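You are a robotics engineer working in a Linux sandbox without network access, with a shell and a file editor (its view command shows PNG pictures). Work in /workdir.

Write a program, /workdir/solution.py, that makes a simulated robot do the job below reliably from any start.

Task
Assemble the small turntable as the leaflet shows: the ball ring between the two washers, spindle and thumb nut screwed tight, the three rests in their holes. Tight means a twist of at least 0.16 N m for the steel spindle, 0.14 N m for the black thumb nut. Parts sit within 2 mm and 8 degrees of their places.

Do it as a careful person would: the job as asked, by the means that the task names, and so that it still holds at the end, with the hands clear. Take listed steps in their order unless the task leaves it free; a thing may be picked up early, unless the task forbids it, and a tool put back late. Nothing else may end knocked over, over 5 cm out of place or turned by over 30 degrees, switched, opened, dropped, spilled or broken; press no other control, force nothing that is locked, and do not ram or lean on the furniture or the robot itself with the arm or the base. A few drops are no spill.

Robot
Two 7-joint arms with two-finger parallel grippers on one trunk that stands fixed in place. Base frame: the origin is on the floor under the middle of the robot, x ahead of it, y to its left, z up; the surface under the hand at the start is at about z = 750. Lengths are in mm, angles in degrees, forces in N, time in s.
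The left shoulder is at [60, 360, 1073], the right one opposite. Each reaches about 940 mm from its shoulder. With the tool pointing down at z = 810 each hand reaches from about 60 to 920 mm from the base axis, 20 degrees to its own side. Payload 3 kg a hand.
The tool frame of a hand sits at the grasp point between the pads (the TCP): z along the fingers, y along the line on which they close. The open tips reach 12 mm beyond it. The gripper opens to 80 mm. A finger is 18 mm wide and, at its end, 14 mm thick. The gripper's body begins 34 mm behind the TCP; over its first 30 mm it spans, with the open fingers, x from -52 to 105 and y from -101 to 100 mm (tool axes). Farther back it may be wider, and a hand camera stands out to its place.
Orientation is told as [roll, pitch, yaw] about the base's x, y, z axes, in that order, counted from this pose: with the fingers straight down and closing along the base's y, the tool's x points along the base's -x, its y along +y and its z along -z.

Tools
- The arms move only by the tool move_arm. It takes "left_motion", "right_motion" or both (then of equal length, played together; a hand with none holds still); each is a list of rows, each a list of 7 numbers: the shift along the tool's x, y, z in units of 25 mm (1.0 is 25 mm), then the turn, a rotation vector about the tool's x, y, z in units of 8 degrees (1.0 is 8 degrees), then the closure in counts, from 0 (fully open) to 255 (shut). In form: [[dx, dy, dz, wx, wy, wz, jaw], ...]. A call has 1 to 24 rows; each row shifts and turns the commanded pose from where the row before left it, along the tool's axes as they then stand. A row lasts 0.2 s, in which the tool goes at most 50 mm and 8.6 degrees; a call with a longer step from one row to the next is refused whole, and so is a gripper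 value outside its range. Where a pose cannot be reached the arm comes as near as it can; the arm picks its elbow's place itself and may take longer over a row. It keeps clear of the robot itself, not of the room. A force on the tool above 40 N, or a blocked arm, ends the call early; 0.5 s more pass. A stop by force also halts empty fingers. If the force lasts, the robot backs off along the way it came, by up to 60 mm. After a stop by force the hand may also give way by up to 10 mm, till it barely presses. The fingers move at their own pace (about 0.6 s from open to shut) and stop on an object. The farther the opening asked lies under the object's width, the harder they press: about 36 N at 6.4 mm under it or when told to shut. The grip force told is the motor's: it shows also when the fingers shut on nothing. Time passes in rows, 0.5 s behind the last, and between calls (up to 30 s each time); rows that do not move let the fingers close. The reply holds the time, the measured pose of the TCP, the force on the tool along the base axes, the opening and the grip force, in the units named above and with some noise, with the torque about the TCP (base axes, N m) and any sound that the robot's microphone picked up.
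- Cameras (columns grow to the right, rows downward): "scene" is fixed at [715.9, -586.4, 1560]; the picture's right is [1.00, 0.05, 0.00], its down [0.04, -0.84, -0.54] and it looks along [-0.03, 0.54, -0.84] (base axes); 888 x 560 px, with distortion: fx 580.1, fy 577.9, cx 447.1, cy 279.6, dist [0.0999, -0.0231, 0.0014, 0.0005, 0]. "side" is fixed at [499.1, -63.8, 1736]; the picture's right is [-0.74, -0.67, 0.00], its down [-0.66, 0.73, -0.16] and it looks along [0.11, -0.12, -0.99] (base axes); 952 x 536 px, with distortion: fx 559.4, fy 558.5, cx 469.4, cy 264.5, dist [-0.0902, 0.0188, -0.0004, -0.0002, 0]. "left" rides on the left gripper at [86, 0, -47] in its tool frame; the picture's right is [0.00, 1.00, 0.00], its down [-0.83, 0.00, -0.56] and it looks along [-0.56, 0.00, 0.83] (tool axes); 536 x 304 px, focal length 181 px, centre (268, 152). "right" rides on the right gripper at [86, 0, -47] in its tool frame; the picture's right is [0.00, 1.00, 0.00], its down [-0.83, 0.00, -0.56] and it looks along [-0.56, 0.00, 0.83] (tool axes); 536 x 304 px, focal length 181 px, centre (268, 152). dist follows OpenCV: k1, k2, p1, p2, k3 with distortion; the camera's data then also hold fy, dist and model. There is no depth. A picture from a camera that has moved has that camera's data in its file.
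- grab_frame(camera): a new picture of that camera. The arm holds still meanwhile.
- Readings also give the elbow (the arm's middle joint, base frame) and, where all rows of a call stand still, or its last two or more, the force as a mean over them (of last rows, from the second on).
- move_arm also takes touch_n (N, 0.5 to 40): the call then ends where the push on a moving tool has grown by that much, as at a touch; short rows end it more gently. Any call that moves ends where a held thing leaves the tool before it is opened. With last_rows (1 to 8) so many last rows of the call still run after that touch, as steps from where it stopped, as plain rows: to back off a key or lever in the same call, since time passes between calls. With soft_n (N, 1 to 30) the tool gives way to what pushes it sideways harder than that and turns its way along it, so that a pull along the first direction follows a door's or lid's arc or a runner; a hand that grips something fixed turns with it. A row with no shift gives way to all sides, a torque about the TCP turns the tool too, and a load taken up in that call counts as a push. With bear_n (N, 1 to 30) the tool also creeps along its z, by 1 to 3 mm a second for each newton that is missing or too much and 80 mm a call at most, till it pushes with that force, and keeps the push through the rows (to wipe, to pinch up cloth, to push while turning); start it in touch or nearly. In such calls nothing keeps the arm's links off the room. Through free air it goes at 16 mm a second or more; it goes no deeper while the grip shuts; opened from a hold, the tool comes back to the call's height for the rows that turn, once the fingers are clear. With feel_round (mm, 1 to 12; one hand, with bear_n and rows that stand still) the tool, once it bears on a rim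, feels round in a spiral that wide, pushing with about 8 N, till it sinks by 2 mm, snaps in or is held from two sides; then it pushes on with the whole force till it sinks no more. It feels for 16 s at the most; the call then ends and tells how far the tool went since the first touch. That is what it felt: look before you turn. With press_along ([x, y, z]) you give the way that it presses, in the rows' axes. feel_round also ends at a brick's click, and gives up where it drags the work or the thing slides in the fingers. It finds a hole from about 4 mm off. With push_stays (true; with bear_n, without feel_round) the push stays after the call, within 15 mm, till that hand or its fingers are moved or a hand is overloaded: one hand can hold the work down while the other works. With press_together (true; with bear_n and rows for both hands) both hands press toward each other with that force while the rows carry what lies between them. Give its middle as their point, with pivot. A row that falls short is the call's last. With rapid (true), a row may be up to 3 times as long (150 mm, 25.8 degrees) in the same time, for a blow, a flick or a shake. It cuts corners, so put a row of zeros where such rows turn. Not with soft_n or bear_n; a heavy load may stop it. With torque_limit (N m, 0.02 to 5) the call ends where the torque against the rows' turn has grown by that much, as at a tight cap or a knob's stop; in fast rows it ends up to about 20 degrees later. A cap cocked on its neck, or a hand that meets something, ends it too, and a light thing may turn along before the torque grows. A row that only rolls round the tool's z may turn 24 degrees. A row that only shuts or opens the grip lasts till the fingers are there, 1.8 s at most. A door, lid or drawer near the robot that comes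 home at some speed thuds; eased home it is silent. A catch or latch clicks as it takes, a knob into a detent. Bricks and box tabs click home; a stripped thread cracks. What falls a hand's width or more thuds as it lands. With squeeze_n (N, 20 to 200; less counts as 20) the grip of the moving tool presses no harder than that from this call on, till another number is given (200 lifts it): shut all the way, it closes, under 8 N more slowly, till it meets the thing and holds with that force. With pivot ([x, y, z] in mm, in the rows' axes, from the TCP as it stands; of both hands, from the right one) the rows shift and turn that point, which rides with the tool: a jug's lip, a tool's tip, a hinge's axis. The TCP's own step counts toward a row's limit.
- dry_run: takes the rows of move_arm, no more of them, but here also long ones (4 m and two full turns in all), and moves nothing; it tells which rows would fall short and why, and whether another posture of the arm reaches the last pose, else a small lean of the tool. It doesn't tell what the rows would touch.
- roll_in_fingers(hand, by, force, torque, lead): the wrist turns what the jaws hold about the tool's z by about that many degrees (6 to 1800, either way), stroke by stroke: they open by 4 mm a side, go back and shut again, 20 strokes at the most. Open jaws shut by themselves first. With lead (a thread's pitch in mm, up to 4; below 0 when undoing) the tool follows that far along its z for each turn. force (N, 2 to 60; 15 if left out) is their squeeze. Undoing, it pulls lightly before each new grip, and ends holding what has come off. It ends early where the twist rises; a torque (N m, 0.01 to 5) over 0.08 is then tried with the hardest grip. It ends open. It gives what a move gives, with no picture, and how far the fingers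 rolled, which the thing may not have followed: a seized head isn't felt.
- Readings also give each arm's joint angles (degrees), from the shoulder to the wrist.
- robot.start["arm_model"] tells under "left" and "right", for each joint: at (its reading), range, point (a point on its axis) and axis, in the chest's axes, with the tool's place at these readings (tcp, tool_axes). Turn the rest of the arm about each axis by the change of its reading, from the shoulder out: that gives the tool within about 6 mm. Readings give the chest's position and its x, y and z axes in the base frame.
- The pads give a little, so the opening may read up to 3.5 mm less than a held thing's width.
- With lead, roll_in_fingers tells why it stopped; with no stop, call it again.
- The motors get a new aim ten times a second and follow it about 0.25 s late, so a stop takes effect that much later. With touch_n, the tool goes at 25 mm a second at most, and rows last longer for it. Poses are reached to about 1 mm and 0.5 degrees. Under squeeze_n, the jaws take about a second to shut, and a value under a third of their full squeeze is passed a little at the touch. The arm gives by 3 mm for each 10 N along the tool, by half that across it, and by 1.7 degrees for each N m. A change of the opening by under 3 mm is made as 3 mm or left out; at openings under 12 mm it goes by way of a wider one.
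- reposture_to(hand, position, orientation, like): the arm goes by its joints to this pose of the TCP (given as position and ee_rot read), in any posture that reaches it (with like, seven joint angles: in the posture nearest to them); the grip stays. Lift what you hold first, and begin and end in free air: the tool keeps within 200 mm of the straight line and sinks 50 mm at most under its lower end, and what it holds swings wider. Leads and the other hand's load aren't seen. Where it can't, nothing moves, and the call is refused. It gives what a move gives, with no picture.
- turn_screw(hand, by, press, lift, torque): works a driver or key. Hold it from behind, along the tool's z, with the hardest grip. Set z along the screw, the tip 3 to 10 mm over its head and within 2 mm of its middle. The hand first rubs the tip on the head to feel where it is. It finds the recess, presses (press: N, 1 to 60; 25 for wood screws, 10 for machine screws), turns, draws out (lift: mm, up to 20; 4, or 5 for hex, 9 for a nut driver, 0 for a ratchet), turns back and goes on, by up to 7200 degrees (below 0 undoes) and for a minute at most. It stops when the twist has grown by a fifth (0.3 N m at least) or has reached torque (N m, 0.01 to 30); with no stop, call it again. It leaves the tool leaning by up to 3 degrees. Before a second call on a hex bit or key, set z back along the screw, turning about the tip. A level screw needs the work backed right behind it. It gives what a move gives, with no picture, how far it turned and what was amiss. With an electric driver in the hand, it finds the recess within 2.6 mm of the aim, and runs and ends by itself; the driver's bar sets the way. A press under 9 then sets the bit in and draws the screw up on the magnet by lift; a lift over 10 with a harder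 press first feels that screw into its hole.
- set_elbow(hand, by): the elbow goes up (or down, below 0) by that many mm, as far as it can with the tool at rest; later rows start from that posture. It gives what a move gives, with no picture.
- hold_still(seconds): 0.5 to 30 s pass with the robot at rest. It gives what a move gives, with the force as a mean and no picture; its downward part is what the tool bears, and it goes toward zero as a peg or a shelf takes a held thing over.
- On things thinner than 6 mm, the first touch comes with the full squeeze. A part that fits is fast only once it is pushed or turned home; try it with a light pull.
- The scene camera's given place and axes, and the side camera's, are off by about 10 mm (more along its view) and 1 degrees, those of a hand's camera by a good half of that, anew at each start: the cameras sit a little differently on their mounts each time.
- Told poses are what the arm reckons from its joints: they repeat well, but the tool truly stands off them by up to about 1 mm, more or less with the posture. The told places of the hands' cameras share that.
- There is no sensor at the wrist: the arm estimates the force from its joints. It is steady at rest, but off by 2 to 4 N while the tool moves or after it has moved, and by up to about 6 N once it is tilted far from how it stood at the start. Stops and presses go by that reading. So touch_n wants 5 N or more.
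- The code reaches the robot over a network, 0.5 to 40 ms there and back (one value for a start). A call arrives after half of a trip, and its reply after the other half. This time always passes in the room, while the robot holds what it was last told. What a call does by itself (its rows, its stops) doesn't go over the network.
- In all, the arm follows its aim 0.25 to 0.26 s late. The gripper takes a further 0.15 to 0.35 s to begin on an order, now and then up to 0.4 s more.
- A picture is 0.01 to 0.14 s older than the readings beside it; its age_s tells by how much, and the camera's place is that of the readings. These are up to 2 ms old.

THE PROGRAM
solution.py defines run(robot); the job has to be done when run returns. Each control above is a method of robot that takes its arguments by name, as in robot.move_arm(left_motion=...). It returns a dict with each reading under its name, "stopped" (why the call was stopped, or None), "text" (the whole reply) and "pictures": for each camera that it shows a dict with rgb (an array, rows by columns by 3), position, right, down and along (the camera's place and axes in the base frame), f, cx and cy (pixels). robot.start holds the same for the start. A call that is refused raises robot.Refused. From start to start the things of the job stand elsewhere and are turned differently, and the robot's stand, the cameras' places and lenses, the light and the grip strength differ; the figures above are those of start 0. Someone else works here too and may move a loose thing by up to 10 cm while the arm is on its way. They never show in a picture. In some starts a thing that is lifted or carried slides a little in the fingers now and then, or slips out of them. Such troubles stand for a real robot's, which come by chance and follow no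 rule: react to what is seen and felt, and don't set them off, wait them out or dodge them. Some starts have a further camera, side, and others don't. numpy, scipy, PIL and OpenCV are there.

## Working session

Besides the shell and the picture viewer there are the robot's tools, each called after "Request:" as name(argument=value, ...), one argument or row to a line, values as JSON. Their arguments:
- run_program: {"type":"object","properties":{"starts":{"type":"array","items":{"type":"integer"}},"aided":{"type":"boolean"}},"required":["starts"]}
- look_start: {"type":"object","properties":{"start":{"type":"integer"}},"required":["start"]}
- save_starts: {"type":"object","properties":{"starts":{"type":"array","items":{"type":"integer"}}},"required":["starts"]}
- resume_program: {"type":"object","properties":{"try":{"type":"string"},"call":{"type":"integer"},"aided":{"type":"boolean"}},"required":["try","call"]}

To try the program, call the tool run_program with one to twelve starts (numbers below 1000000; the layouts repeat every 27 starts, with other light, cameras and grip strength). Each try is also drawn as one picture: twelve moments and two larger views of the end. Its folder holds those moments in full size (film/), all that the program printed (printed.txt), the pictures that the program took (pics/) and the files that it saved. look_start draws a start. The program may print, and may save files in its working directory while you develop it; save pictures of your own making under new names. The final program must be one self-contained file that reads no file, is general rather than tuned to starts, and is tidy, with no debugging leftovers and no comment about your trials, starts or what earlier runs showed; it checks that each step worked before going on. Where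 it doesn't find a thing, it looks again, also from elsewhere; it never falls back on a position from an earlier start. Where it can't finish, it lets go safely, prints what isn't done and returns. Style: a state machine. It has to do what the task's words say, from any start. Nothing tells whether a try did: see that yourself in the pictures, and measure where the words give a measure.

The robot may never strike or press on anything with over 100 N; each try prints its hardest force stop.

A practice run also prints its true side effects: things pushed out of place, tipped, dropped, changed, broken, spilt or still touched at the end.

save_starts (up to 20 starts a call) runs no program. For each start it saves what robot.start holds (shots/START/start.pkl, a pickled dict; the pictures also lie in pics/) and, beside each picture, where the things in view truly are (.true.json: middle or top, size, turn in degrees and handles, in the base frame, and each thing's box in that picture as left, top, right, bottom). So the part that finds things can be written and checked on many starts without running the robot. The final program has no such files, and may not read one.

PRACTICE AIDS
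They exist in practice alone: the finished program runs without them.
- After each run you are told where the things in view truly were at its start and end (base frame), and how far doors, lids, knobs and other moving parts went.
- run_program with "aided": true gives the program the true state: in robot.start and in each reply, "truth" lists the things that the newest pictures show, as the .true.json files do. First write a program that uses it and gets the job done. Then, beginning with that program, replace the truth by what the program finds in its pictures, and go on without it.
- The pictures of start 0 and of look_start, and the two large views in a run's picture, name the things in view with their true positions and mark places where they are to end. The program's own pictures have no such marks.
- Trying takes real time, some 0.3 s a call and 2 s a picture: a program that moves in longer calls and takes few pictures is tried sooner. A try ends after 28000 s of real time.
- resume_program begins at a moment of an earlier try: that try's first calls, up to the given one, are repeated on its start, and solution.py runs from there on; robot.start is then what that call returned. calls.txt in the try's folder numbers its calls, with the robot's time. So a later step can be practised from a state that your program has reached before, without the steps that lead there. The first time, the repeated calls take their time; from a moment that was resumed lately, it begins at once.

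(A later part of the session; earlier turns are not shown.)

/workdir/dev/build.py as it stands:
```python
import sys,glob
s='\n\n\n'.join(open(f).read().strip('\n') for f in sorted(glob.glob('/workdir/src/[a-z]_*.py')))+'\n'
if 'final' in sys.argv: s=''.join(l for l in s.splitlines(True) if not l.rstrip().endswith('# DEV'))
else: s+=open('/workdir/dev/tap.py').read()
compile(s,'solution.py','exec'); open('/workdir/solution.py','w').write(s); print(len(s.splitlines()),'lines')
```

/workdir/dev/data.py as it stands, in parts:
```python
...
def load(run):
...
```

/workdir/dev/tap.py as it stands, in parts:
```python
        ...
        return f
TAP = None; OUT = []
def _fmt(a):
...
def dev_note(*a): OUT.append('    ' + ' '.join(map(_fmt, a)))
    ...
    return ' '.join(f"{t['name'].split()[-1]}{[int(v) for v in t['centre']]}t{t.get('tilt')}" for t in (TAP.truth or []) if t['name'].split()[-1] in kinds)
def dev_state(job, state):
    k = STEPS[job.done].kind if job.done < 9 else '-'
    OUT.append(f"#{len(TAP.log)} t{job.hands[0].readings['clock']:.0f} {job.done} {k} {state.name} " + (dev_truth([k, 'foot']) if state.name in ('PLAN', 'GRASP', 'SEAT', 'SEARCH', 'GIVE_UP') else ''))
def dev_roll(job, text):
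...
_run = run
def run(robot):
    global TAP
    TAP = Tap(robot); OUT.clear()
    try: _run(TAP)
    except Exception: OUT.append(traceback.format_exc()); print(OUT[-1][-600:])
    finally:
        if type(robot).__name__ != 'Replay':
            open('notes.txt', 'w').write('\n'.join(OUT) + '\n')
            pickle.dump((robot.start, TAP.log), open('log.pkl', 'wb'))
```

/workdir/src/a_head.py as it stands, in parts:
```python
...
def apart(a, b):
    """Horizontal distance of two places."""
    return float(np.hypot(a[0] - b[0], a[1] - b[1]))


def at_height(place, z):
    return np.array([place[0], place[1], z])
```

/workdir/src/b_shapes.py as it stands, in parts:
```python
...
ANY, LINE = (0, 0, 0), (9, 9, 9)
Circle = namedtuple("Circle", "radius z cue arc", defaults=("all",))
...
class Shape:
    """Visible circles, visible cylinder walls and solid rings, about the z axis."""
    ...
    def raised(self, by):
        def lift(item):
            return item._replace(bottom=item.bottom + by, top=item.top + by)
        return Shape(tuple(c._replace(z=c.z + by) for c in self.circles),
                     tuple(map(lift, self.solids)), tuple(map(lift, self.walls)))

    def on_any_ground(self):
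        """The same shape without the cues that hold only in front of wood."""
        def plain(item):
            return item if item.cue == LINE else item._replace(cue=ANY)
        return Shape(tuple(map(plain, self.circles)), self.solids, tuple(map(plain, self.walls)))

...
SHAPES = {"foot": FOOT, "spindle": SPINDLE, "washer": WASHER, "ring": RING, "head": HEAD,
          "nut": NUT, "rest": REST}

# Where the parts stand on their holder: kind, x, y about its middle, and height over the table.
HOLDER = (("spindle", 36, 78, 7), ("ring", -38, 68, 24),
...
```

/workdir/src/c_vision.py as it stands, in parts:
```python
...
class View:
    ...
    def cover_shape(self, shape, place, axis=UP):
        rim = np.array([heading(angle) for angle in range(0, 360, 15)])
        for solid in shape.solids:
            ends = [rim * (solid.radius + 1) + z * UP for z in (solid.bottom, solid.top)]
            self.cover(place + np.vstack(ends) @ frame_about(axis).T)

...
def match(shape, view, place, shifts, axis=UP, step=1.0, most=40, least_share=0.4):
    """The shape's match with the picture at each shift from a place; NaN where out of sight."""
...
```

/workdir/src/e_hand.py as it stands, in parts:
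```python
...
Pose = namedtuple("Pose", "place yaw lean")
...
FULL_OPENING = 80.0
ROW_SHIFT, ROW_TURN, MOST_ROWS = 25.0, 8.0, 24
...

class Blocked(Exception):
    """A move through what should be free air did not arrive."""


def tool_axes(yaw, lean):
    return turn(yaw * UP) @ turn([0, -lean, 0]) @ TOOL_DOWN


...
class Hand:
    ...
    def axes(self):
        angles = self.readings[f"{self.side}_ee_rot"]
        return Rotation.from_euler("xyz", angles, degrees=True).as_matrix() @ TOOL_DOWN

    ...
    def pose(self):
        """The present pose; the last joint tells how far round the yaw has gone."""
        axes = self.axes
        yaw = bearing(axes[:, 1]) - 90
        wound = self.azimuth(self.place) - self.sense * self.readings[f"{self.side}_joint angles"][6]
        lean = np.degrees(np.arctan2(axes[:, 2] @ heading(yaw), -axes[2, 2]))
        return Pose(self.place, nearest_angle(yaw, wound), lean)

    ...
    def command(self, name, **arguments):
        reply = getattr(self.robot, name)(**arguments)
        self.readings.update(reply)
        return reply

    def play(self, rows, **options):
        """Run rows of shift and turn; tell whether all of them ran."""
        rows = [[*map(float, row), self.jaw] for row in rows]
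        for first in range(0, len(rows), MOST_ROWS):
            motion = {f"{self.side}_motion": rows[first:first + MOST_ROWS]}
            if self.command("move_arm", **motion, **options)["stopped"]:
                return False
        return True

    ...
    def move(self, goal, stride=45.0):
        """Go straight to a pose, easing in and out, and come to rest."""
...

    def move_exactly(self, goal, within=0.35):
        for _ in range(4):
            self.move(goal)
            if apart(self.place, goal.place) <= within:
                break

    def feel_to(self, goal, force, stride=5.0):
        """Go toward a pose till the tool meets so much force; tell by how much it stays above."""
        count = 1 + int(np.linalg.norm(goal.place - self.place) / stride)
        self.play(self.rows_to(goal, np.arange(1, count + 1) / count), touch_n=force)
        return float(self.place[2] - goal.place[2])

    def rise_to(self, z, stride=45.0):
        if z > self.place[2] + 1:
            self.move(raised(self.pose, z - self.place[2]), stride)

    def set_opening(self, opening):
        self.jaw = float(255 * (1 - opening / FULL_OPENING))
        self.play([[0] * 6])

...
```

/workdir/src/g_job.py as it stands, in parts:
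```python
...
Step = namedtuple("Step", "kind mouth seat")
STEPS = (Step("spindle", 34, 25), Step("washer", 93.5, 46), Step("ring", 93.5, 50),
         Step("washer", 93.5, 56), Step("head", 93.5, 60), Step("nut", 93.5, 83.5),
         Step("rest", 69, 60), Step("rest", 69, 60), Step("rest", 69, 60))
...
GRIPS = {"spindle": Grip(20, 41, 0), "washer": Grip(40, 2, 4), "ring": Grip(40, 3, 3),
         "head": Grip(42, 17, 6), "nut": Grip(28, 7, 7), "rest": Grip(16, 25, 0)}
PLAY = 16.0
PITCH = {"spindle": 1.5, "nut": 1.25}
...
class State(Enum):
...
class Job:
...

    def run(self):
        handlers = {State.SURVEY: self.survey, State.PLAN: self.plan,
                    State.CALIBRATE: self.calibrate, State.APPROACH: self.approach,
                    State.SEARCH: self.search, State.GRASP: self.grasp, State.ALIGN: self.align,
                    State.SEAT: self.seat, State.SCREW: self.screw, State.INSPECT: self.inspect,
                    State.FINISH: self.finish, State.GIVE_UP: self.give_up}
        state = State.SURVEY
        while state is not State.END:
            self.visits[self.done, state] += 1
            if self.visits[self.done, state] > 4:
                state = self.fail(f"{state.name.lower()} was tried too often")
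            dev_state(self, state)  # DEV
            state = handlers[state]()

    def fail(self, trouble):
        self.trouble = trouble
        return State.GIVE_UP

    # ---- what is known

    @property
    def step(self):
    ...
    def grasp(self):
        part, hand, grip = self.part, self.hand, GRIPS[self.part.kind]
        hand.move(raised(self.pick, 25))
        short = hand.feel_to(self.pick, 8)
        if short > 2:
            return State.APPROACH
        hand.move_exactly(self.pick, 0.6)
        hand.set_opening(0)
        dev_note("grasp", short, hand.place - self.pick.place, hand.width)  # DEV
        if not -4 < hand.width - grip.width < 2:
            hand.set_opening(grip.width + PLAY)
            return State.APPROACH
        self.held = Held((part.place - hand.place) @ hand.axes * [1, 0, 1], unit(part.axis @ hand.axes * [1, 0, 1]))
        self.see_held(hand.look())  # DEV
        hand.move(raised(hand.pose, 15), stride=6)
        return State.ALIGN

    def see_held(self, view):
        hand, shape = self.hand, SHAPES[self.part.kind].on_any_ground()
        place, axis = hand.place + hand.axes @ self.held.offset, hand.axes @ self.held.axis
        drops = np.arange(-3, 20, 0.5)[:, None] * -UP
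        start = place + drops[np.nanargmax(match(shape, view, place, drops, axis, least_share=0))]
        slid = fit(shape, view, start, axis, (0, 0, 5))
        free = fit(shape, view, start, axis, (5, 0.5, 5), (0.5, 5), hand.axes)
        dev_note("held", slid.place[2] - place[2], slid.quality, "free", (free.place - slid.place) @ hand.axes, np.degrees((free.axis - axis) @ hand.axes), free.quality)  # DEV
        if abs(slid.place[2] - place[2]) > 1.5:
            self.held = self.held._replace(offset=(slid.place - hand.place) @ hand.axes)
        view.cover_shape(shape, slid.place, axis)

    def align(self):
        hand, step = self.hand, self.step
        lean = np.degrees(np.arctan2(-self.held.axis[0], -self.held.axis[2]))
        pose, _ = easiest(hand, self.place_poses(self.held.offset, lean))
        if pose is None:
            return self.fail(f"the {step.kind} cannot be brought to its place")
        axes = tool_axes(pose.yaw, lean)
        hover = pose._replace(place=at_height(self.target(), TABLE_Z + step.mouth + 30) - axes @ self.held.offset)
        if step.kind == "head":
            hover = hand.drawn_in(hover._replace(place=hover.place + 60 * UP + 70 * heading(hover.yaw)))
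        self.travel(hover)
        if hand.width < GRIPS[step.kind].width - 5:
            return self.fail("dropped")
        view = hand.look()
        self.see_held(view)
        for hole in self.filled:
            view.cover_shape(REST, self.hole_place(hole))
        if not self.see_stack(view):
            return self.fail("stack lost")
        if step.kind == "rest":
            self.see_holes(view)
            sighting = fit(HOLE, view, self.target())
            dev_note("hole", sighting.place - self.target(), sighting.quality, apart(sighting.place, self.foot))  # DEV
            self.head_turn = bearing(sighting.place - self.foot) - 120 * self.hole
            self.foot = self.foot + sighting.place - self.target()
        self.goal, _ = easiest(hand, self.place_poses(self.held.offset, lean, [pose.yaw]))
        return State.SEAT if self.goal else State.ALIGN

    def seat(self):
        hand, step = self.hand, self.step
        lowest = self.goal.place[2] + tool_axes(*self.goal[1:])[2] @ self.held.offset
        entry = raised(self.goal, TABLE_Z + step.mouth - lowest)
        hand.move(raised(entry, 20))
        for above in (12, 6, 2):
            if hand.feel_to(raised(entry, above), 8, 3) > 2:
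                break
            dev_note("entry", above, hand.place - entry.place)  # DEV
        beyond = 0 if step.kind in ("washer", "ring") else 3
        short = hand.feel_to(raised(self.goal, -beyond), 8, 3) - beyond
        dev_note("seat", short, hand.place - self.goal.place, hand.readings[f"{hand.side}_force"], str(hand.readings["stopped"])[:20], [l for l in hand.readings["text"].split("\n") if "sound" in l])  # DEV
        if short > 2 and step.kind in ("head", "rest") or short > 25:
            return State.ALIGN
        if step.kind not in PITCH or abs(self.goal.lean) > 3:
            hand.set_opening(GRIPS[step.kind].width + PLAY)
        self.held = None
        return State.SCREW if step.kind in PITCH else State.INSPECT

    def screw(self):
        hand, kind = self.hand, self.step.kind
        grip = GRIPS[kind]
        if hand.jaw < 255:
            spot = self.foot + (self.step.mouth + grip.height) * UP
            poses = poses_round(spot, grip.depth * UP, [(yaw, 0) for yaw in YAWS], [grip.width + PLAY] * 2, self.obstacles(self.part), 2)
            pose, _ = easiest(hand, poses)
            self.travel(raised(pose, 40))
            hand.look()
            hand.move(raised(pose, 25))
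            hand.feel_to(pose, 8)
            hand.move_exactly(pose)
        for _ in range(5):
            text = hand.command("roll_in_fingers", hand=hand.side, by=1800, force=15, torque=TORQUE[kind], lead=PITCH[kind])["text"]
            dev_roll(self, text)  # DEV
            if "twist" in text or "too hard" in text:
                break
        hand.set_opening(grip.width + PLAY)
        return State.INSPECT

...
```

```bash
cd /workdir; grep RES runs/016*/printed.txt | head -14
```

```text
RES still
RES     0.0   0.0   0.0   0.0   0.0   0.0
RES     0.0   0.0   0.0   0.0  -0.1   0.0
RES     0.0   0.0   0.0   0.0   0.0   0.0
RES down2
RES     0.0  -0.1  -0.1  -0.2  -0.1   0.0   0.2   0.2   0.2   0.3   0.0  -0.1   0.2   0.1   0.1   0.1
RES     0.1   0.0   0.1  -0.2   0.1   0.2   0.2   0.3   0.4   0.4   0.3   0.3   0.4   0.5   0.5   0.6
RES     1.0   0.7   0.7   0.5   0.2   1.1   0.3   0.3   0.9   0.6   0.8   0.7   0.1   0.1   0.8   0.4
RES down2 still
RES    -0.1   0.2   0.1  -0.1   0.0   0.0   0.1   0.0  -0.1   0.0  -0.1   0.0
RES     0.1  -0.4  -0.3  -0.1  -0.2  -0.1  -0.2   0.0  -0.1  -0.1   0.0   0.0
RES    -0.1   0.3   0.6   0.1   0.2   0.2   0.3   0.2   0.1   0.2   0.2   0.0
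RES down.7 touch
RES     0.0   0.0  -0.1  -0.1  -0.2   0.0  -0.1  -0.1  -0.1  -0.1   0.0   0.0
```

```bash
cd /workdir; python - <<'EOF'
p='/workdir/src/e_hand.py';s=open(p).read()
s=s.replace('''class Blocked(Exception):
    """A move through what should be free air did not arrive."""
''','''class Blocked(Exception):
    """A move through what should be free air did not arrive."""


class Dropped(Exception):
    """The held part has left the fingers."""
''')
s=s.replace('''            if self.command("move_arm", **motion, **options)["stopped"]:
                return False
''','''            stopped = self.command("move_arm", **motion, **options)["stopped"]
            if stopped and "left the tool" in stopped:
                raise Dropped
            if stopped:
                return False
''')
a=s.index("    def move_exactly(");b=s.index("    def feel_to(")
s=s[:a]+'''    def centre_on(self, place, within):
        """Trim the TCP's place. The joints stick in very short moves, so each try is a detour."""
        detour = np.array([2.0, 2.0, 2.0])
        for count in range(1, 9):
            if apart(self.place, place) <= within:
                break
            back = at_height(place - self.place, 0) / min(count, 3) - detour
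            self.play([[*(shift @ self.axes / ROW_SHIFT), 0, 0, 0]
                       for shift in (detour, back, 0 * UP, 0 * UP)])

'''+s[b:]
s=s.replace('''    def rise_to(self''','''    def feel_down(self, z, force, stride=5.0):
        """Go straight down till the tool meets so much force; tell by how much it stays above z."""
        depth = self.place[2] - z
        count = 1 + int(abs(depth) / stride)
        self.play([[*(-depth / count * self.axes[2] / ROW_SHIFT), 0, 0, 0]] * count, touch_n=force)
        return float(self.place[2] - z)

    def rise_to(self''')
open(p,'w').write(s)

p='/workdir/src/b_shapes.py';s=open(p).read()
s=s.replace('''# Where the parts stand''','''# In the air, the lower edges of a part show as well.
IN_THE_AIR = {kind: (SHAPES[kind] + Shape(circles, ())).on_any_ground() for kind, circles in {
    "spindle": (Circle(20.5, 9.2, ANY, "near"), Circle(3.7, 68, ANY, "far")),
    "washer": (Circle(19.8, 0.2, ANY, "near"), Circle(10.3, 0.2, ANY, "far")),
    "ring": (Circle(10.3, 1, ANY, "far"),), "head": (), "nut": (),
    "rest": (Circle(3.6, 0.4, ANY, "near"),)}.items()}

# Where the parts stand''')
open(p,'w').write(s)

p='/workdir/src/g_job.py';s=open(p).read()
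s=s.replace('Step("washer", 93.5, 46), Step("ring", 93.5, 50)','Step("washer", 84, 46), Step("ring", 84, 50)').replace('Step("washer", 93.5, 56), Step("head", 93.5, 60)','Step("washer", 84, 56), Step("head", 84, 60)')
s=s.replace("    def run(self):\n        handlers","    def run(self, state=State.SURVEY):\n        handlers").replace("        state = State.SURVEY\n        while","        while")
s=s.replace('''            state = handlers[state]()
''','''            try:
                state = handlers[state]()
            except Dropped:
                dev_note("DROPPED", self.hand.place)  # DEV
                self.held = None
                self.part.place = at_height(self.hand.place, self.part.place[2])
                self.hand.set_opening(FULL_OPENING)
                state = State.SEARCH
''')
s=s.replace('''        short = hand.feel_to(self.pick, 8)
        if short > 2:
            return State.APPROACH
        hand.move_exactly(self.pick, 0.6)
''','''        hand.centre_on(self.pick.place, 0.6)
        short = hand.feel_down(self.pick.place[2], 8)
        if short > 2:
            return State.APPROACH
''')
s=s.replace('''            hand.feel_to(pose, 8)
            hand.move_exactly(pose)
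''','''            hand.centre_on(pose.place, 0.4)
            hand.feel_down(pose.place[2], 8)
''')
a=s.index("    def see_held(");b=s.index("    def align(")
s=s[:a]+'''    def see_held(self, view):
        hand, shape = self.hand, IN_THE_AIR[self.part.kind]
        place, axis = hand.place + hand.axes @ self.held.offset, hand.axes @ self.held.axis
        drops = np.arange(-3, 20, 0.5)
        scores = match(shape, view, place, -drops[:, None] * UP, axis, least_share=0)
        slide = drops[np.argmax(scores + 0.1 * (abs(drops) < 1))]
        start = place - slide * UP
        slid = fit(shape, view, start, axis, (0, 0, 5))
        free = fit(shape, view, start, axis, (5, 0.5, 5), (0.5, 5), hand.axes)
        dev_note("held", slid.place[2] - place[2], slid.quality, scores.max(), scores[abs(drops - slide) > 2.5].max(), "free", (free.place - slid.place) @ hand.axes, np.degrees((free.axis - axis) @ hand.axes), free.quality)  # DEV
        if abs(slid.place[2] - place[2]) > 1.5:
            self.held = self.held._replace(offset=(slid.place - hand.place) @ hand.axes)
        view.cover_shape(shape, slid.place, axis)

'''+s[b:]
s=s.replace("TABLE_Z + step.mouth + 30)","TABLE_Z + step.mouth + 35)")
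a=s.index("    def seat(");b=s.index("    def screw(")
s=s[:a]+'''    def seat(self):
        hand, step = self.hand, self.step
        lowest = self.goal.place[2] + tool_axes(*self.goal[1:])[2] @ self.held.offset
        entry = raised(self.goal, TABLE_Z + step.mouth - lowest)
        hand.move(raised(entry, 24))
        if hand.feel_to(raised(entry, 3), 8) < 2:
            hand.centre_on(entry.place, 0.3)
        dev_note("entry", hand.place - entry.place)  # DEV
        beyond = 0 if step.kind in ("washer", "ring") else 3
        short = hand.feel_down(self.goal.place[2] - beyond, 12 if step.kind in ("head", "rest") else 7, 2) - beyond
        dev_note("seat", short, hand.place - self.goal.place, hand.readings[f"{hand.side}_force"], str(hand.readings["stopped"])[:20], [l for l in hand.readings["text"].split("\\n") if "sound" in l])  # DEV
        if short > 2 and step.kind in ("head", "rest"):
            return State.ALIGN
        if step.kind not in PITCH or abs(self.goal.lean) > 3:
            hand.set_opening(GRIPS[step.kind].width + PLAY)
        self.held = None
        if short > 10 and step.kind in ("washer", "ring"):
            hand.rise_to(TABLE_Z + step.mouth + 30)
            hand.set_opening(26)
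            hand.move(Pose(at_height(self.foot, hand.place[2]), hand.pose.yaw, 0))
            dev_note("press", hand.feel_down(TABLE_Z + step.seat + 22, 10, 3))
        return State.SCREW if step.kind in PITCH else State.INSPECT

'''+s[b:]
open(p,'w').write(s)

p='/workdir/dev/tap.py';s=open(p).read()
s=s.replace("def dev_state(job, state):\n",'''import io, base64
SNAPS = {}
class _P(pickle.Pickler):
    def persistent_id(s, o):
        if o is TAP: return 'robot'
        if isinstance(o, type) and globals().get(o.__name__) is o and o.__module__ == Job.__module__: return o.__name__
        if isinstance(o, dict) and 'left_position' in o: return 'readings'
class _U(pickle.Unpickler):
    def persistent_load(s, k): return TAP if k == 'robot' else s.readings if k == 'readings' else globals()[k]
def dev_state(job, state):
    b = io.BytesIO(); _P(b).dump(job); SNAPS.setdefault(len(TAP.log) + BASE, (state.name, b.getvalue()))
''').replace('f"#{len(TAP.log)} ','f"#{len(TAP.log) + BASE} ')
s=s.replace("    try: _run(TAP)\n",'''    try:
        if SNAP:
            u = _U(io.BytesIO(base64.b64decode(SNAP[1]))); u.readings = dict(robot.start); job = u.load()
            job.visits.clear(); globals().get('experiment', lambda job: job.run(State[SNAP[0]]))(job)
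        else: _run(TAP)
''').replace("TAP = None;","SNAP = None; BASE = 0; TAP = None;").replace("            pickle.dump((robot.start","            pickle.dump(SNAPS, open('snaps.pkl', 'wb'))\n            pickle.dump((robot.start")
open(p,'w').write(s)
p='/workdir/dev/build.py';s=open(p).read()
s=s.replace("compile(s",'''if 'resume' in sys.argv:
    import pickle,base64
    run=glob.glob(f'/workdir/runs/{sys.argv[2]}*')[0];n=int(sys.argv[3]);st,b=pickle.load(open(run+'/snaps.pkl','rb'))[n]
    s+=f"SNAP = ({st!r}, {base64.b64encode(b)!r}); BASE = {n}\\n"
    if len(sys.argv)>4: s+=open(sys.argv[4]).read()
    print(run,st)
compile(s''')
open(p,'w').write(s)
EOF
python dev/build.py
```

```text
1213 lines
```

Request:
run_program(
  starts=[1,4],
  aided=true,
)

```text
start 1: the program ran to its end; ended at 319 s after 118 calls; force stops 0; side effects: bw head is still touched; picture: runs/017_start1/film.png
truly, at the start (base frame, mm): iron turntable foot middle [655.0, -88.0, 767.0], turned -42.0 degrees; steel washer middle [649.0, -271.0, 776.0], turned -49.0 degrees; brass ball ring middle [751.0, -181.0, 777.0], turned -49.0 degrees; steel washer middle [700.0, -226.0, 776.0], turned -49.0 degrees; turntable head middle [497.0, 9.0, 761.0], turned 136.0 degrees; red pot rest middle [756.0, -275.0, 777.0], turned -49.0 degrees; red pot rest middle [722.0, -305.0, 777.0], turned -49.0 degrees; red pot rest middle [687.0, -336.0, 777.0], turned -49.0 degrees; steel spindle middle [807.0, -230.0, 791.0], turned 131.0 degrees; black thumb nut middle [451.0, -173.0, 755.0], turned 111.0 degrees; small turntable leaflet middle [738.0, 155.0, 883.0], turned -49.0 degrees; parts holder middle [725.0, -254.0, 763.0], turned -49.0 degrees
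truly, at the end (base frame, mm): iron turntable foot middle [654.0, -89.0, 767.0], turned -43.0 degrees; steel washer middle [654.0, -89.0, 808.0], turned -16.0 degrees; brass ball ring middle [654.0, -89.0, 803.0], turned -34.0 degrees; steel washer middle [654.0, -89.0, 798.0], turned -35.0 degrees; turntable head middle [715.0, -54.0, 941.0], turned 121.0 degrees; red pot rest middle [756.0, -275.0, 777.0], turned -49.0 degrees; red pot rest middle [722.0, -305.0, 777.0], turned -49.0 degrees; red pot rest middle [687.0, -336.0, 777.0], turned -49.0 degrees; steel spindle middle [654.0, -89.0, 809.0], turned -97.0 degrees; black thumb nut middle [451.0, -173.0, 755.0], turned 111.0 degrees; small turntable leaflet middle [738.0, 155.0, 883.0], turned -49.0 degrees; parts holder middle [725.0, -254.0, 763.0], turned -49.0 degrees
Not finished: stack lost. Still to fit: head, nut, rest, rest, rest

start 4: the program ran to its end; ended at 337 s after 131 calls; force stops 0; side effects: bw head is still touched; picture: runs/017_start4/film.png
truly, at the start (base frame, mm): iron turntable foot middle [720.0, -81.0, 767.0], turned -49.0 degrees; steel washer middle [756.0, -281.0, 776.0], turned -38.0 degrees; brass ball ring middle [840.0, -174.0, 777.0], turned -38.0 degrees; steel washer middle [798.0, -227.0, 776.0], turned -38.0 degrees; turntable head middle [576.0, 94.0, 761.0], turned 130.0 degrees; red pot rest middle [862.0, -265.0, 777.0], turned -38.0 degrees; red pot rest middle [834.0, -301.0, 777.0], turned -38.0 degrees; red pot rest middle [806.0, -338.0, 777.0], turned -38.0 degrees; steel spindle middle [904.0, -212.0, 791.0], turned 142.0 degrees; black thumb nut middle [520.0, -55.0, 755.0], turned -36.0 degrees; small turntable leaflet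 middle [952.0, 55.0, 883.0], turned -41.0 degrees
truly, at the end (base frame, mm): iron turntable foot middle [719.0, -82.0, 767.0], turned -49.0 degrees; steel washer middle [719.0, -82.0, 808.0], turned -23.0 degrees; brass ball ring middle [719.0, -82.0, 803.0], turned -23.0 degrees; steel washer middle [719.0, -82.0, 798.0], turned -37.0 degrees; turntable head middle [787.0, -64.0, 940.0], turned 100.0 degrees; red pot rest middle [862.0, -265.0, 777.0], turned -38.0 degrees; red pot rest middle [834.0, -301.0, 777.0], turned -38.0 degrees; red pot rest middle [806.0, -338.0, 777.0], turned -38.0 degrees; steel spindle middle [719.0, -82.0, 809.0], turned -104.0 degrees; black thumb nut middle [520.0, -55.0, 755.0], turned -36.0 degrees; small turntable leaflet middle [952.0, 55.0, 883.0], turned -41.0 degrees; parts holder middle [828.0, -251.0, 763.0], turned -38.0 degrees; door lever middle [750.0, 695.0, 1021.0], turned to -0.0 degrees (shut 0.0, open 40.0)
truly, parts that move: door lever turns from 0 (shut) to 40 (open) degrees: -0 at the start, -0 to -0 on the way, -0 at the end
Not finished: stack lost. Still to fit: head, nut, rest, rest, rest
```

```bash
cd /workdir; cat runs/017_start1/notes.txt | cut -c1-200 | grep -v APPROACH
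```

```text
#0 t0 0 spindle SURVEY 
    cal [657.33 -87.13 750.  ] 0.43 0.64
    cal [650.91 -83.96 750.  ] 0.32 0.56
    cal [651.53 -87.94 750.  ] 0.43 0.57
    cal [652.45 -97.   750.  ] 0.59 0.55
    mount [-1.64 -3.25  3.38  0.23  0.27  0.48] [654.23 -88.32 750.  ] 0.99
#14 t31 0 spindle PLAN foot[655, -88, 767]t0 spindle[807, -230, 791]t0
    plan right ([ 805.28 -230.88  798.  ] 0.00 0) 10.96
    part [1.55 0.65 0.  ] 0.94 0.82
#18 t45 0 spindle GRASP foot[655, -88, 767]t0 spindle[807, -230, 791]t0
    grasp 0.60 [-0.13  0.03  0.1 ] 20.00
    held -0.25 0.54 0.36 0.33 free [ 1.07 -0.23 -0.66] [-0.51 -0.08  0.  ] 0.73
#23 t50 0 spindle ALIGN 
    held -0.24 0.57 0.46 0.46 free [ 0.89 -0.22 -0.87] [ 0.1 -0.1  0. ] 0.77
    stack [ 0.01 -0.34 -0.  ] 0.97 0.83
#27 t56 0 spindle SEAT foot[655, -88, 767]t0 spindle[655, -88, 853]t0
    entry [-0.13  0.13  2.9 ]
    seat -0.10 [-0.03 -0.17 -0.1 ] (0.60 0.10 -1.90) stopped in row 3 (ri ()
#30 t60 0 spindle SCREW 
    roll [654.4 -88.7 821.1] -100.10 (fingers rolled: 1030.0)
    roll [653.7 -88.7 816.3] 48.20 (fingers rolled: 1046.0 stopped: the twist at the wrist rose to the torque asked for)
#33 t206 0 spindle INSPECT 
    stack [-0.6   0.18  0.  ] 1.00 0.75
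    inspect [-0.64 -0.5   1.22] [-0.12 -0.24] 0.95
#36 t210 1 washer PLAN foot[654, -89, 767]t0 washer[649, -271, 776]t0 washer[700, -226, 776]t0
    plan right ([ 697.8  -228.08  780.  ] 15.00 0) 48.93
    part [1.08 1.52 0.  ] 1.00 0.96
#40 t216 1 washer GRASP foot[654, -89, 767]t0 washer[649, -271, 776]t0 washer[700, -226, 776]t0
    grasp 0.80 [0.32 0.16 0.6 ] 38.90
    held 1.57 0.71 0.93 0.39 free [-0.14 -0.31  0.1 ] [-0.02  0.23  0.  ] 0.83
#45 t223 1 washer ALIGN 
    held -0.03 0.73 0.80 0.39 free [-0.42 -0.36  0.22] [-0.03  0.29  0.  ] 0.82
    stack [ 0.21 -0.37  0.  ] 1.00 0.77
#48 t226 1 washer SEAT foot[654, -89, 767]t0 washer[649, -271, 776]t0 washer[655, -88, 871]t1
    entry [ 0.16 -0.12  2.37]
    seat 26.07 [ 0.16 -0.02 26.07] (1.30 -1.40 0.80) stopped in row 6 (ri ()
    press 29.60
#58 t240 1 washer INSPECT 
    stack [ 0.1   0.21 -0.  ] 1.00 0.75
    inspect [-0.29 -0.28 -2.6 ] [-0.64  0.29] 0.79
#62 t244 2 ring PLAN foot[654, -89, 767]t0 ring[751, -181, 777]t0
    plan right ([ 748.34 -182.58  780.  ] 15.00 0) 45.12
    part [ 2.01  1.19 -0.  ] 0.91 0.84
#66 t250 2 ring GRASP foot[654, -89, 767]t0 ring[751, -181, 777]t0
    grasp 0.70 [0.55 0.1  0.4 ] 39.20
    held -0.12 0.79 0.94 0.65 free [-0.65 -0.22  0.36] [ 0.64  0.02 -0.  ] 0.83
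#71 t256 2 ring ALIGN 
    held -0.06 0.89 0.96 0.69 free [-0.91 -0.24  0.52] [ 0.82 -0.05  0.  ] 0.97
    stack [-0.21 -0.35 -0.  ] 0.86 0.70
#74 t260 2 ring SEAT foot[654, -89, 767]t0 ring[655, -89, 872]t0
    entry [-0.22 -0.08  3.4 ]
    seat -1.30 [-0.22  0.02 -1.3 ] (0.20 0.20 0.40) None ()
#79 t268 2 ring INSPECT 
    stack [ 0.07  0.12 -0.  ] 0.95 0.70
    inspect [ 0.03 -0.14  0.2 ] [-0.08  0.02] 0.93
#83 t272 3 washer PLAN foot[654, -89, 767]t0 washer[649, -271, 776]t0 washer[654, -89, 798]t0
    plan right ([ 647.27 -273.58  780.  ] 0.00 0) 41.22
    part [0.84 2.69 0.  ] 1.00 0.96
#87 t278 3 washer GRASP foot[654, -89, 767]t0 washer[649, -271, 776]t0 washer[654, -89, 798]t0
    grasp 0.20 [ 0.39 -0.41  0.1 ] 38.50
    held 0.48 0.68 0.87 0.40 free [-0.11 -0.39  0.08] [0.09 0.4  0.  ] 0.79
#92 t285 3 washer ALIGN 
    held 0.53 0.73 0.79 0.37 free [-0.05 -0.45 -0.01] [-0.09  0.33  0.  ] 0.80
    stack [-0.33 -0.15 -0.  ] 1.00 0.76
#95 t288 3 washer SEAT foot[654, -89, 767]t0 washer[654, -88, 871]t1 washer[654, -89, 798]t0
    entry [-0.02  0.03  3.4 ]
    seat -0.20 [-0.42  0.43 -0.2 ] (1.20 0.30 -0.10) None ()
#102 t299 3 washer INSPECT 
    stack [0.12 0.31 0.  ] 0.98 0.73
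    inspect [-0.32 -0.75  0.49] [ 0.2  -1.65] 0.94
#106 t304 4 head PLAN foot[654, -89, 767]t0 head[497, 9, 761]t0
    plan right ([495.23  10.68 773.  ] 45.00 0) 17.85
    part [ 0.7  -2.08 -0.  ] 0.98 0.93
#110 t309 4 head GRASP foot[654, -89, 767]t0 head[497, 9, 761]t0
    grasp 0.00 [-0.02  0.01  0.  ] 41.80
    held -0.00 0.87 0.80 0.04 free [ 0.17 -0.2  -0.07] [ 0.05 -0.15  0.  ] 0.98
#115 t315 4 head ALIGN 
    held -0.01 0.85 0.80 0.05 free [ 0.13 -0.22 -0.07] [ 0.12 -0.12  0.  ] 0.94
    stack [-0.3  -0.06  0.  ] 1.00 0.34
#118 t319 4 head GIVE_UP foot[654, -89, 767]t0 head[715, -54, 941]t0
```

```bash
cd /workdir && ls && wc -l src/*.py dev/*.py && cat src/a_head.py src/b_shapes.py
```

```text
dev
pics
runs
shots
solution.py
src
start0
view
   45 src/a_head.py
   96 src/b_shapes.py
  296 src/c_vision.py
   73 src/d_search.py
  164 src/e_hand.py
   78 src/f_plan.py
  410 src/g_job.py
   18 dev/an1.py
   15 dev/an2.py
    7 dev/an3.py
   16 dev/an4.py
   11 dev/build.py
    7 dev/calls.py
   11 dev/data.py
   39 dev/env.py
   21 dev/ex1.py
   26 dev/ex2.py
   18 dev/ex3.py
   17 dev/ex4.py
   14 dev/ex5.py
   14 dev/ex6.py
   20 dev/ex7.py
   14 dev/ex8.py
   15 dev/ex9.py
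   77 dev/geo.py
   14 dev/geo2.py
   56 dev/lib0.py
   21 dev/ov.py
   11 dev/sheet.py
   16 dev/t_fit.py
    7 dev/t_held.py
    7 dev/t_insp.py
   12 dev/t_survey.py
   51 dev/tap.py
   17 dev/truth.py
 1734 total
"""Assemble the small turntable: spindle, washer, ball ring, washer, head, thumb nut, rests.

Every part is a body of revolution, so it is found by matching its circles to the edges in a
picture. Lengths are in mm, angles in degrees, and places in the robot's base frame.
"""
import re
from collections import Counter, namedtuple
from dataclasses import dataclass, field
from enum import Enum, auto

import cv2
import numpy as np
from scipy.ndimage import maximum_filter
from scipy.spatial.transform import Rotation

UP = np.array([0.0, 0.0, 1.0])
TABLE_Z = 750.0


def turn(vector):
    """Rotation matrix of a rotation vector in degrees."""
    return Rotation.from_rotvec(vector, degrees=True).as_matrix()


def heading(degrees):
    return np.array([np.cos(np.radians(degrees)), np.sin(np.radians(degrees)), 0.0])


def bearing(vector):
    return float(np.degrees(np.arctan2(vector[1], vector[0])))


def unit(vectors):
    return vectors / (np.linalg.norm(vectors, axis=-1, keepdims=True) + 1e-9)


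def apart(a, b):
    """Horizontal distance of two places."""
    return float(np.hypot(a[0] - b[0], a[1] - b[1]))


def at_height(place, z):
    return np.array([place[0], place[1], z])


# --------------------------------------------------------------------------- the parts' shapes

# A cue tells how the inside of an edge differs from its outside, as weights on the
# logarithmic brightness, blueness and redness. ANY takes every contrast, LINE a dark line.
BLUE, GREY, BRASS = (0, 1.1, 0), (0, 3.0, 0), (0, -2.5, 0)
DARK, LIGHT, RED = (-1.6, 0, 0), (1.6, 0, 0), (0, 0, 2.2)
ANY, LINE = (0, 0, 0), (9, 9, 9)

Circle = namedtuple("Circle", "radius z cue arc", defaults=("all",))
Wall = namedtuple("Wall", "radius bottom top cue")
Solid = namedtuple("Solid", "bore radius bottom top")


@dataclass(frozen=True)
class Shape:
    """Visible circles, visible cylinder walls and solid rings, about the z axis."""

    circles: tuple
    solids: tuple
    walls: tuple = ()

    def __add__(self, other):
        return Shape(self.circles + other.circles, self.solids + other.solids,
                     self.walls + other.walls)

    def raised(self, by):
        def lift(item):
            return item._replace(bottom=item.bottom + by, top=item.top + by)
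        return Shape(tuple(c._replace(z=c.z + by) for c in self.circles),
                     tuple(map(lift, self.solids)), tuple(map(lift, self.walls)))

    def on_any_ground(self):
        """The same shape without the cues that hold only in front of wood."""
        def plain(item):
            return item if item.cue == LINE else item._replace(cue=ANY)
        return Shape(tuple(map(plain, self.circles)), self.solids, tuple(map(plain, self.walls)))

    def hidden(self):
        """The shape as a mere obstacle to sight."""
        return Shape((), self.solids)

    @property
    def height(self):
        return max(solid.top for solid in self.solids)

    @property
    def radius(self):
        return max(solid.radius for solid in self.solids)


FOOT = Shape(
    (Circle(62, 12.5, BLUE, "far"), Circle(61.8, 0.5, BLUE, "near"), Circle(5.2, 33.3, DARK)),
    (Solid(0, 62, 0, 12.5), Solid(5.2, 24, 0, 34)))
SPINDLE = Shape(
    (Circle(20.3, 20.6, GREY, "far"), Circle(20.6, 20, GREY, "near"),
     Circle(10, 56.9, ANY), Circle(9.7, 20.5, ANY, "near")),
    (Solid(0, 4.5, 0, 9), Solid(0, 20.7, 9, 21), Solid(0, 10, 21, 57.5), Solid(0, 4, 57, 68)),
    (Wall(10, 23, 55, ANY),))
WASHER = Shape(
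    (Circle(19.6, 3.8, GREY, "far"), Circle(19.7, 3.2, GREY, "near"), Circle(10.3, 3.5, DARK)),
    (Solid(10.3, 20, 0, 4),))
RING = Shape(
    (Circle(20, 4.6, BRASS, "far"), Circle(20, 1.2, BRASS, "near"), Circle(10.3, 4.8, DARK)),
    (Solid(10.3, 20, 1, 5),))
HEAD = Shape(
    (Circle(74.8, 8.8, GREY, "far"), Circle(69, 9.3, LINE), Circle(60, 9.3, LINE),
     Circle(40, 9.3, LINE), Circle(30, 9.3, LINE), Circle(10.2, 23, DARK)),
    (Solid(10.2, 75, 0, 9), Solid(10.2, 21, 0, 23)))
NUT = Shape(
    (Circle(13.6, 10.7, DARK, "far"), Circle(13.6, 0.7, DARK, "near"), Circle(4.2, 11, DARK)),
    (Solid(4.2, 14, 0, 11),), (Wall(13.7, 2, 9, DARK),))
REST = Shape(
    (Circle(7.8, 8.8, RED, "near"), Circle(8, 33, DARK, "near"), Circle(7.3, 36.6, DARK, "far")),
    (Solid(0, 3.8, 0, 9), Solid(0, 8, 9, 36.5), Solid(0, 5, 36, 40)), (Wall(8, 11, 31, RED),))
HEAD_FROM_AFAR = Shape(
    (Circle(74.8, 8.8, GREY, "far"), Circle(74.8, 6, GREY, "near"), Circle(10.2, 23, DARK)),
    HEAD.solids)
HOLE = Shape((Circle(4.3, 9, ANY),), (Solid(4.3, 9, 0, 9),))

SHAPES = {"foot": FOOT, "spindle": SPINDLE, "washer": WASHER, "ring": RING, "head": HEAD,
          "nut": NUT, "rest": REST}

# In the air, the lower edges of a part show as well.
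IN_THE_AIR = {kind: (SHAPES[kind] + Shape(circles, ())).on_any_ground() for kind, circles in {
    "spindle": (Circle(20.5, 9.2, ANY, "near"), Circle(3.7, 68, ANY, "far")),
    "washer": (Circle(19.8, 0.2, ANY, "near"), Circle(10.3, 0.2, ANY, "far")),
    "ring": (Circle(10.3, 1, ANY, "far"),), "head": (), "nut": (),
    "rest": (Circle(3.6, 0.4, ANY, "near"),)}.items()}

# Where the parts stand on their holder: kind, x, y about its middle, and height over the table.
HOLDER = (("spindle", 36, 78, 7), ("ring", -38, 68, 24),
          ("washer", -38, 0, 24), ("washer", -38, -68, 24),
          ("rest", 36, 10, 7), ("rest", 36, -36, 7), ("rest", 36, -82, 7))
HOLDER_TOP = 16.0
```

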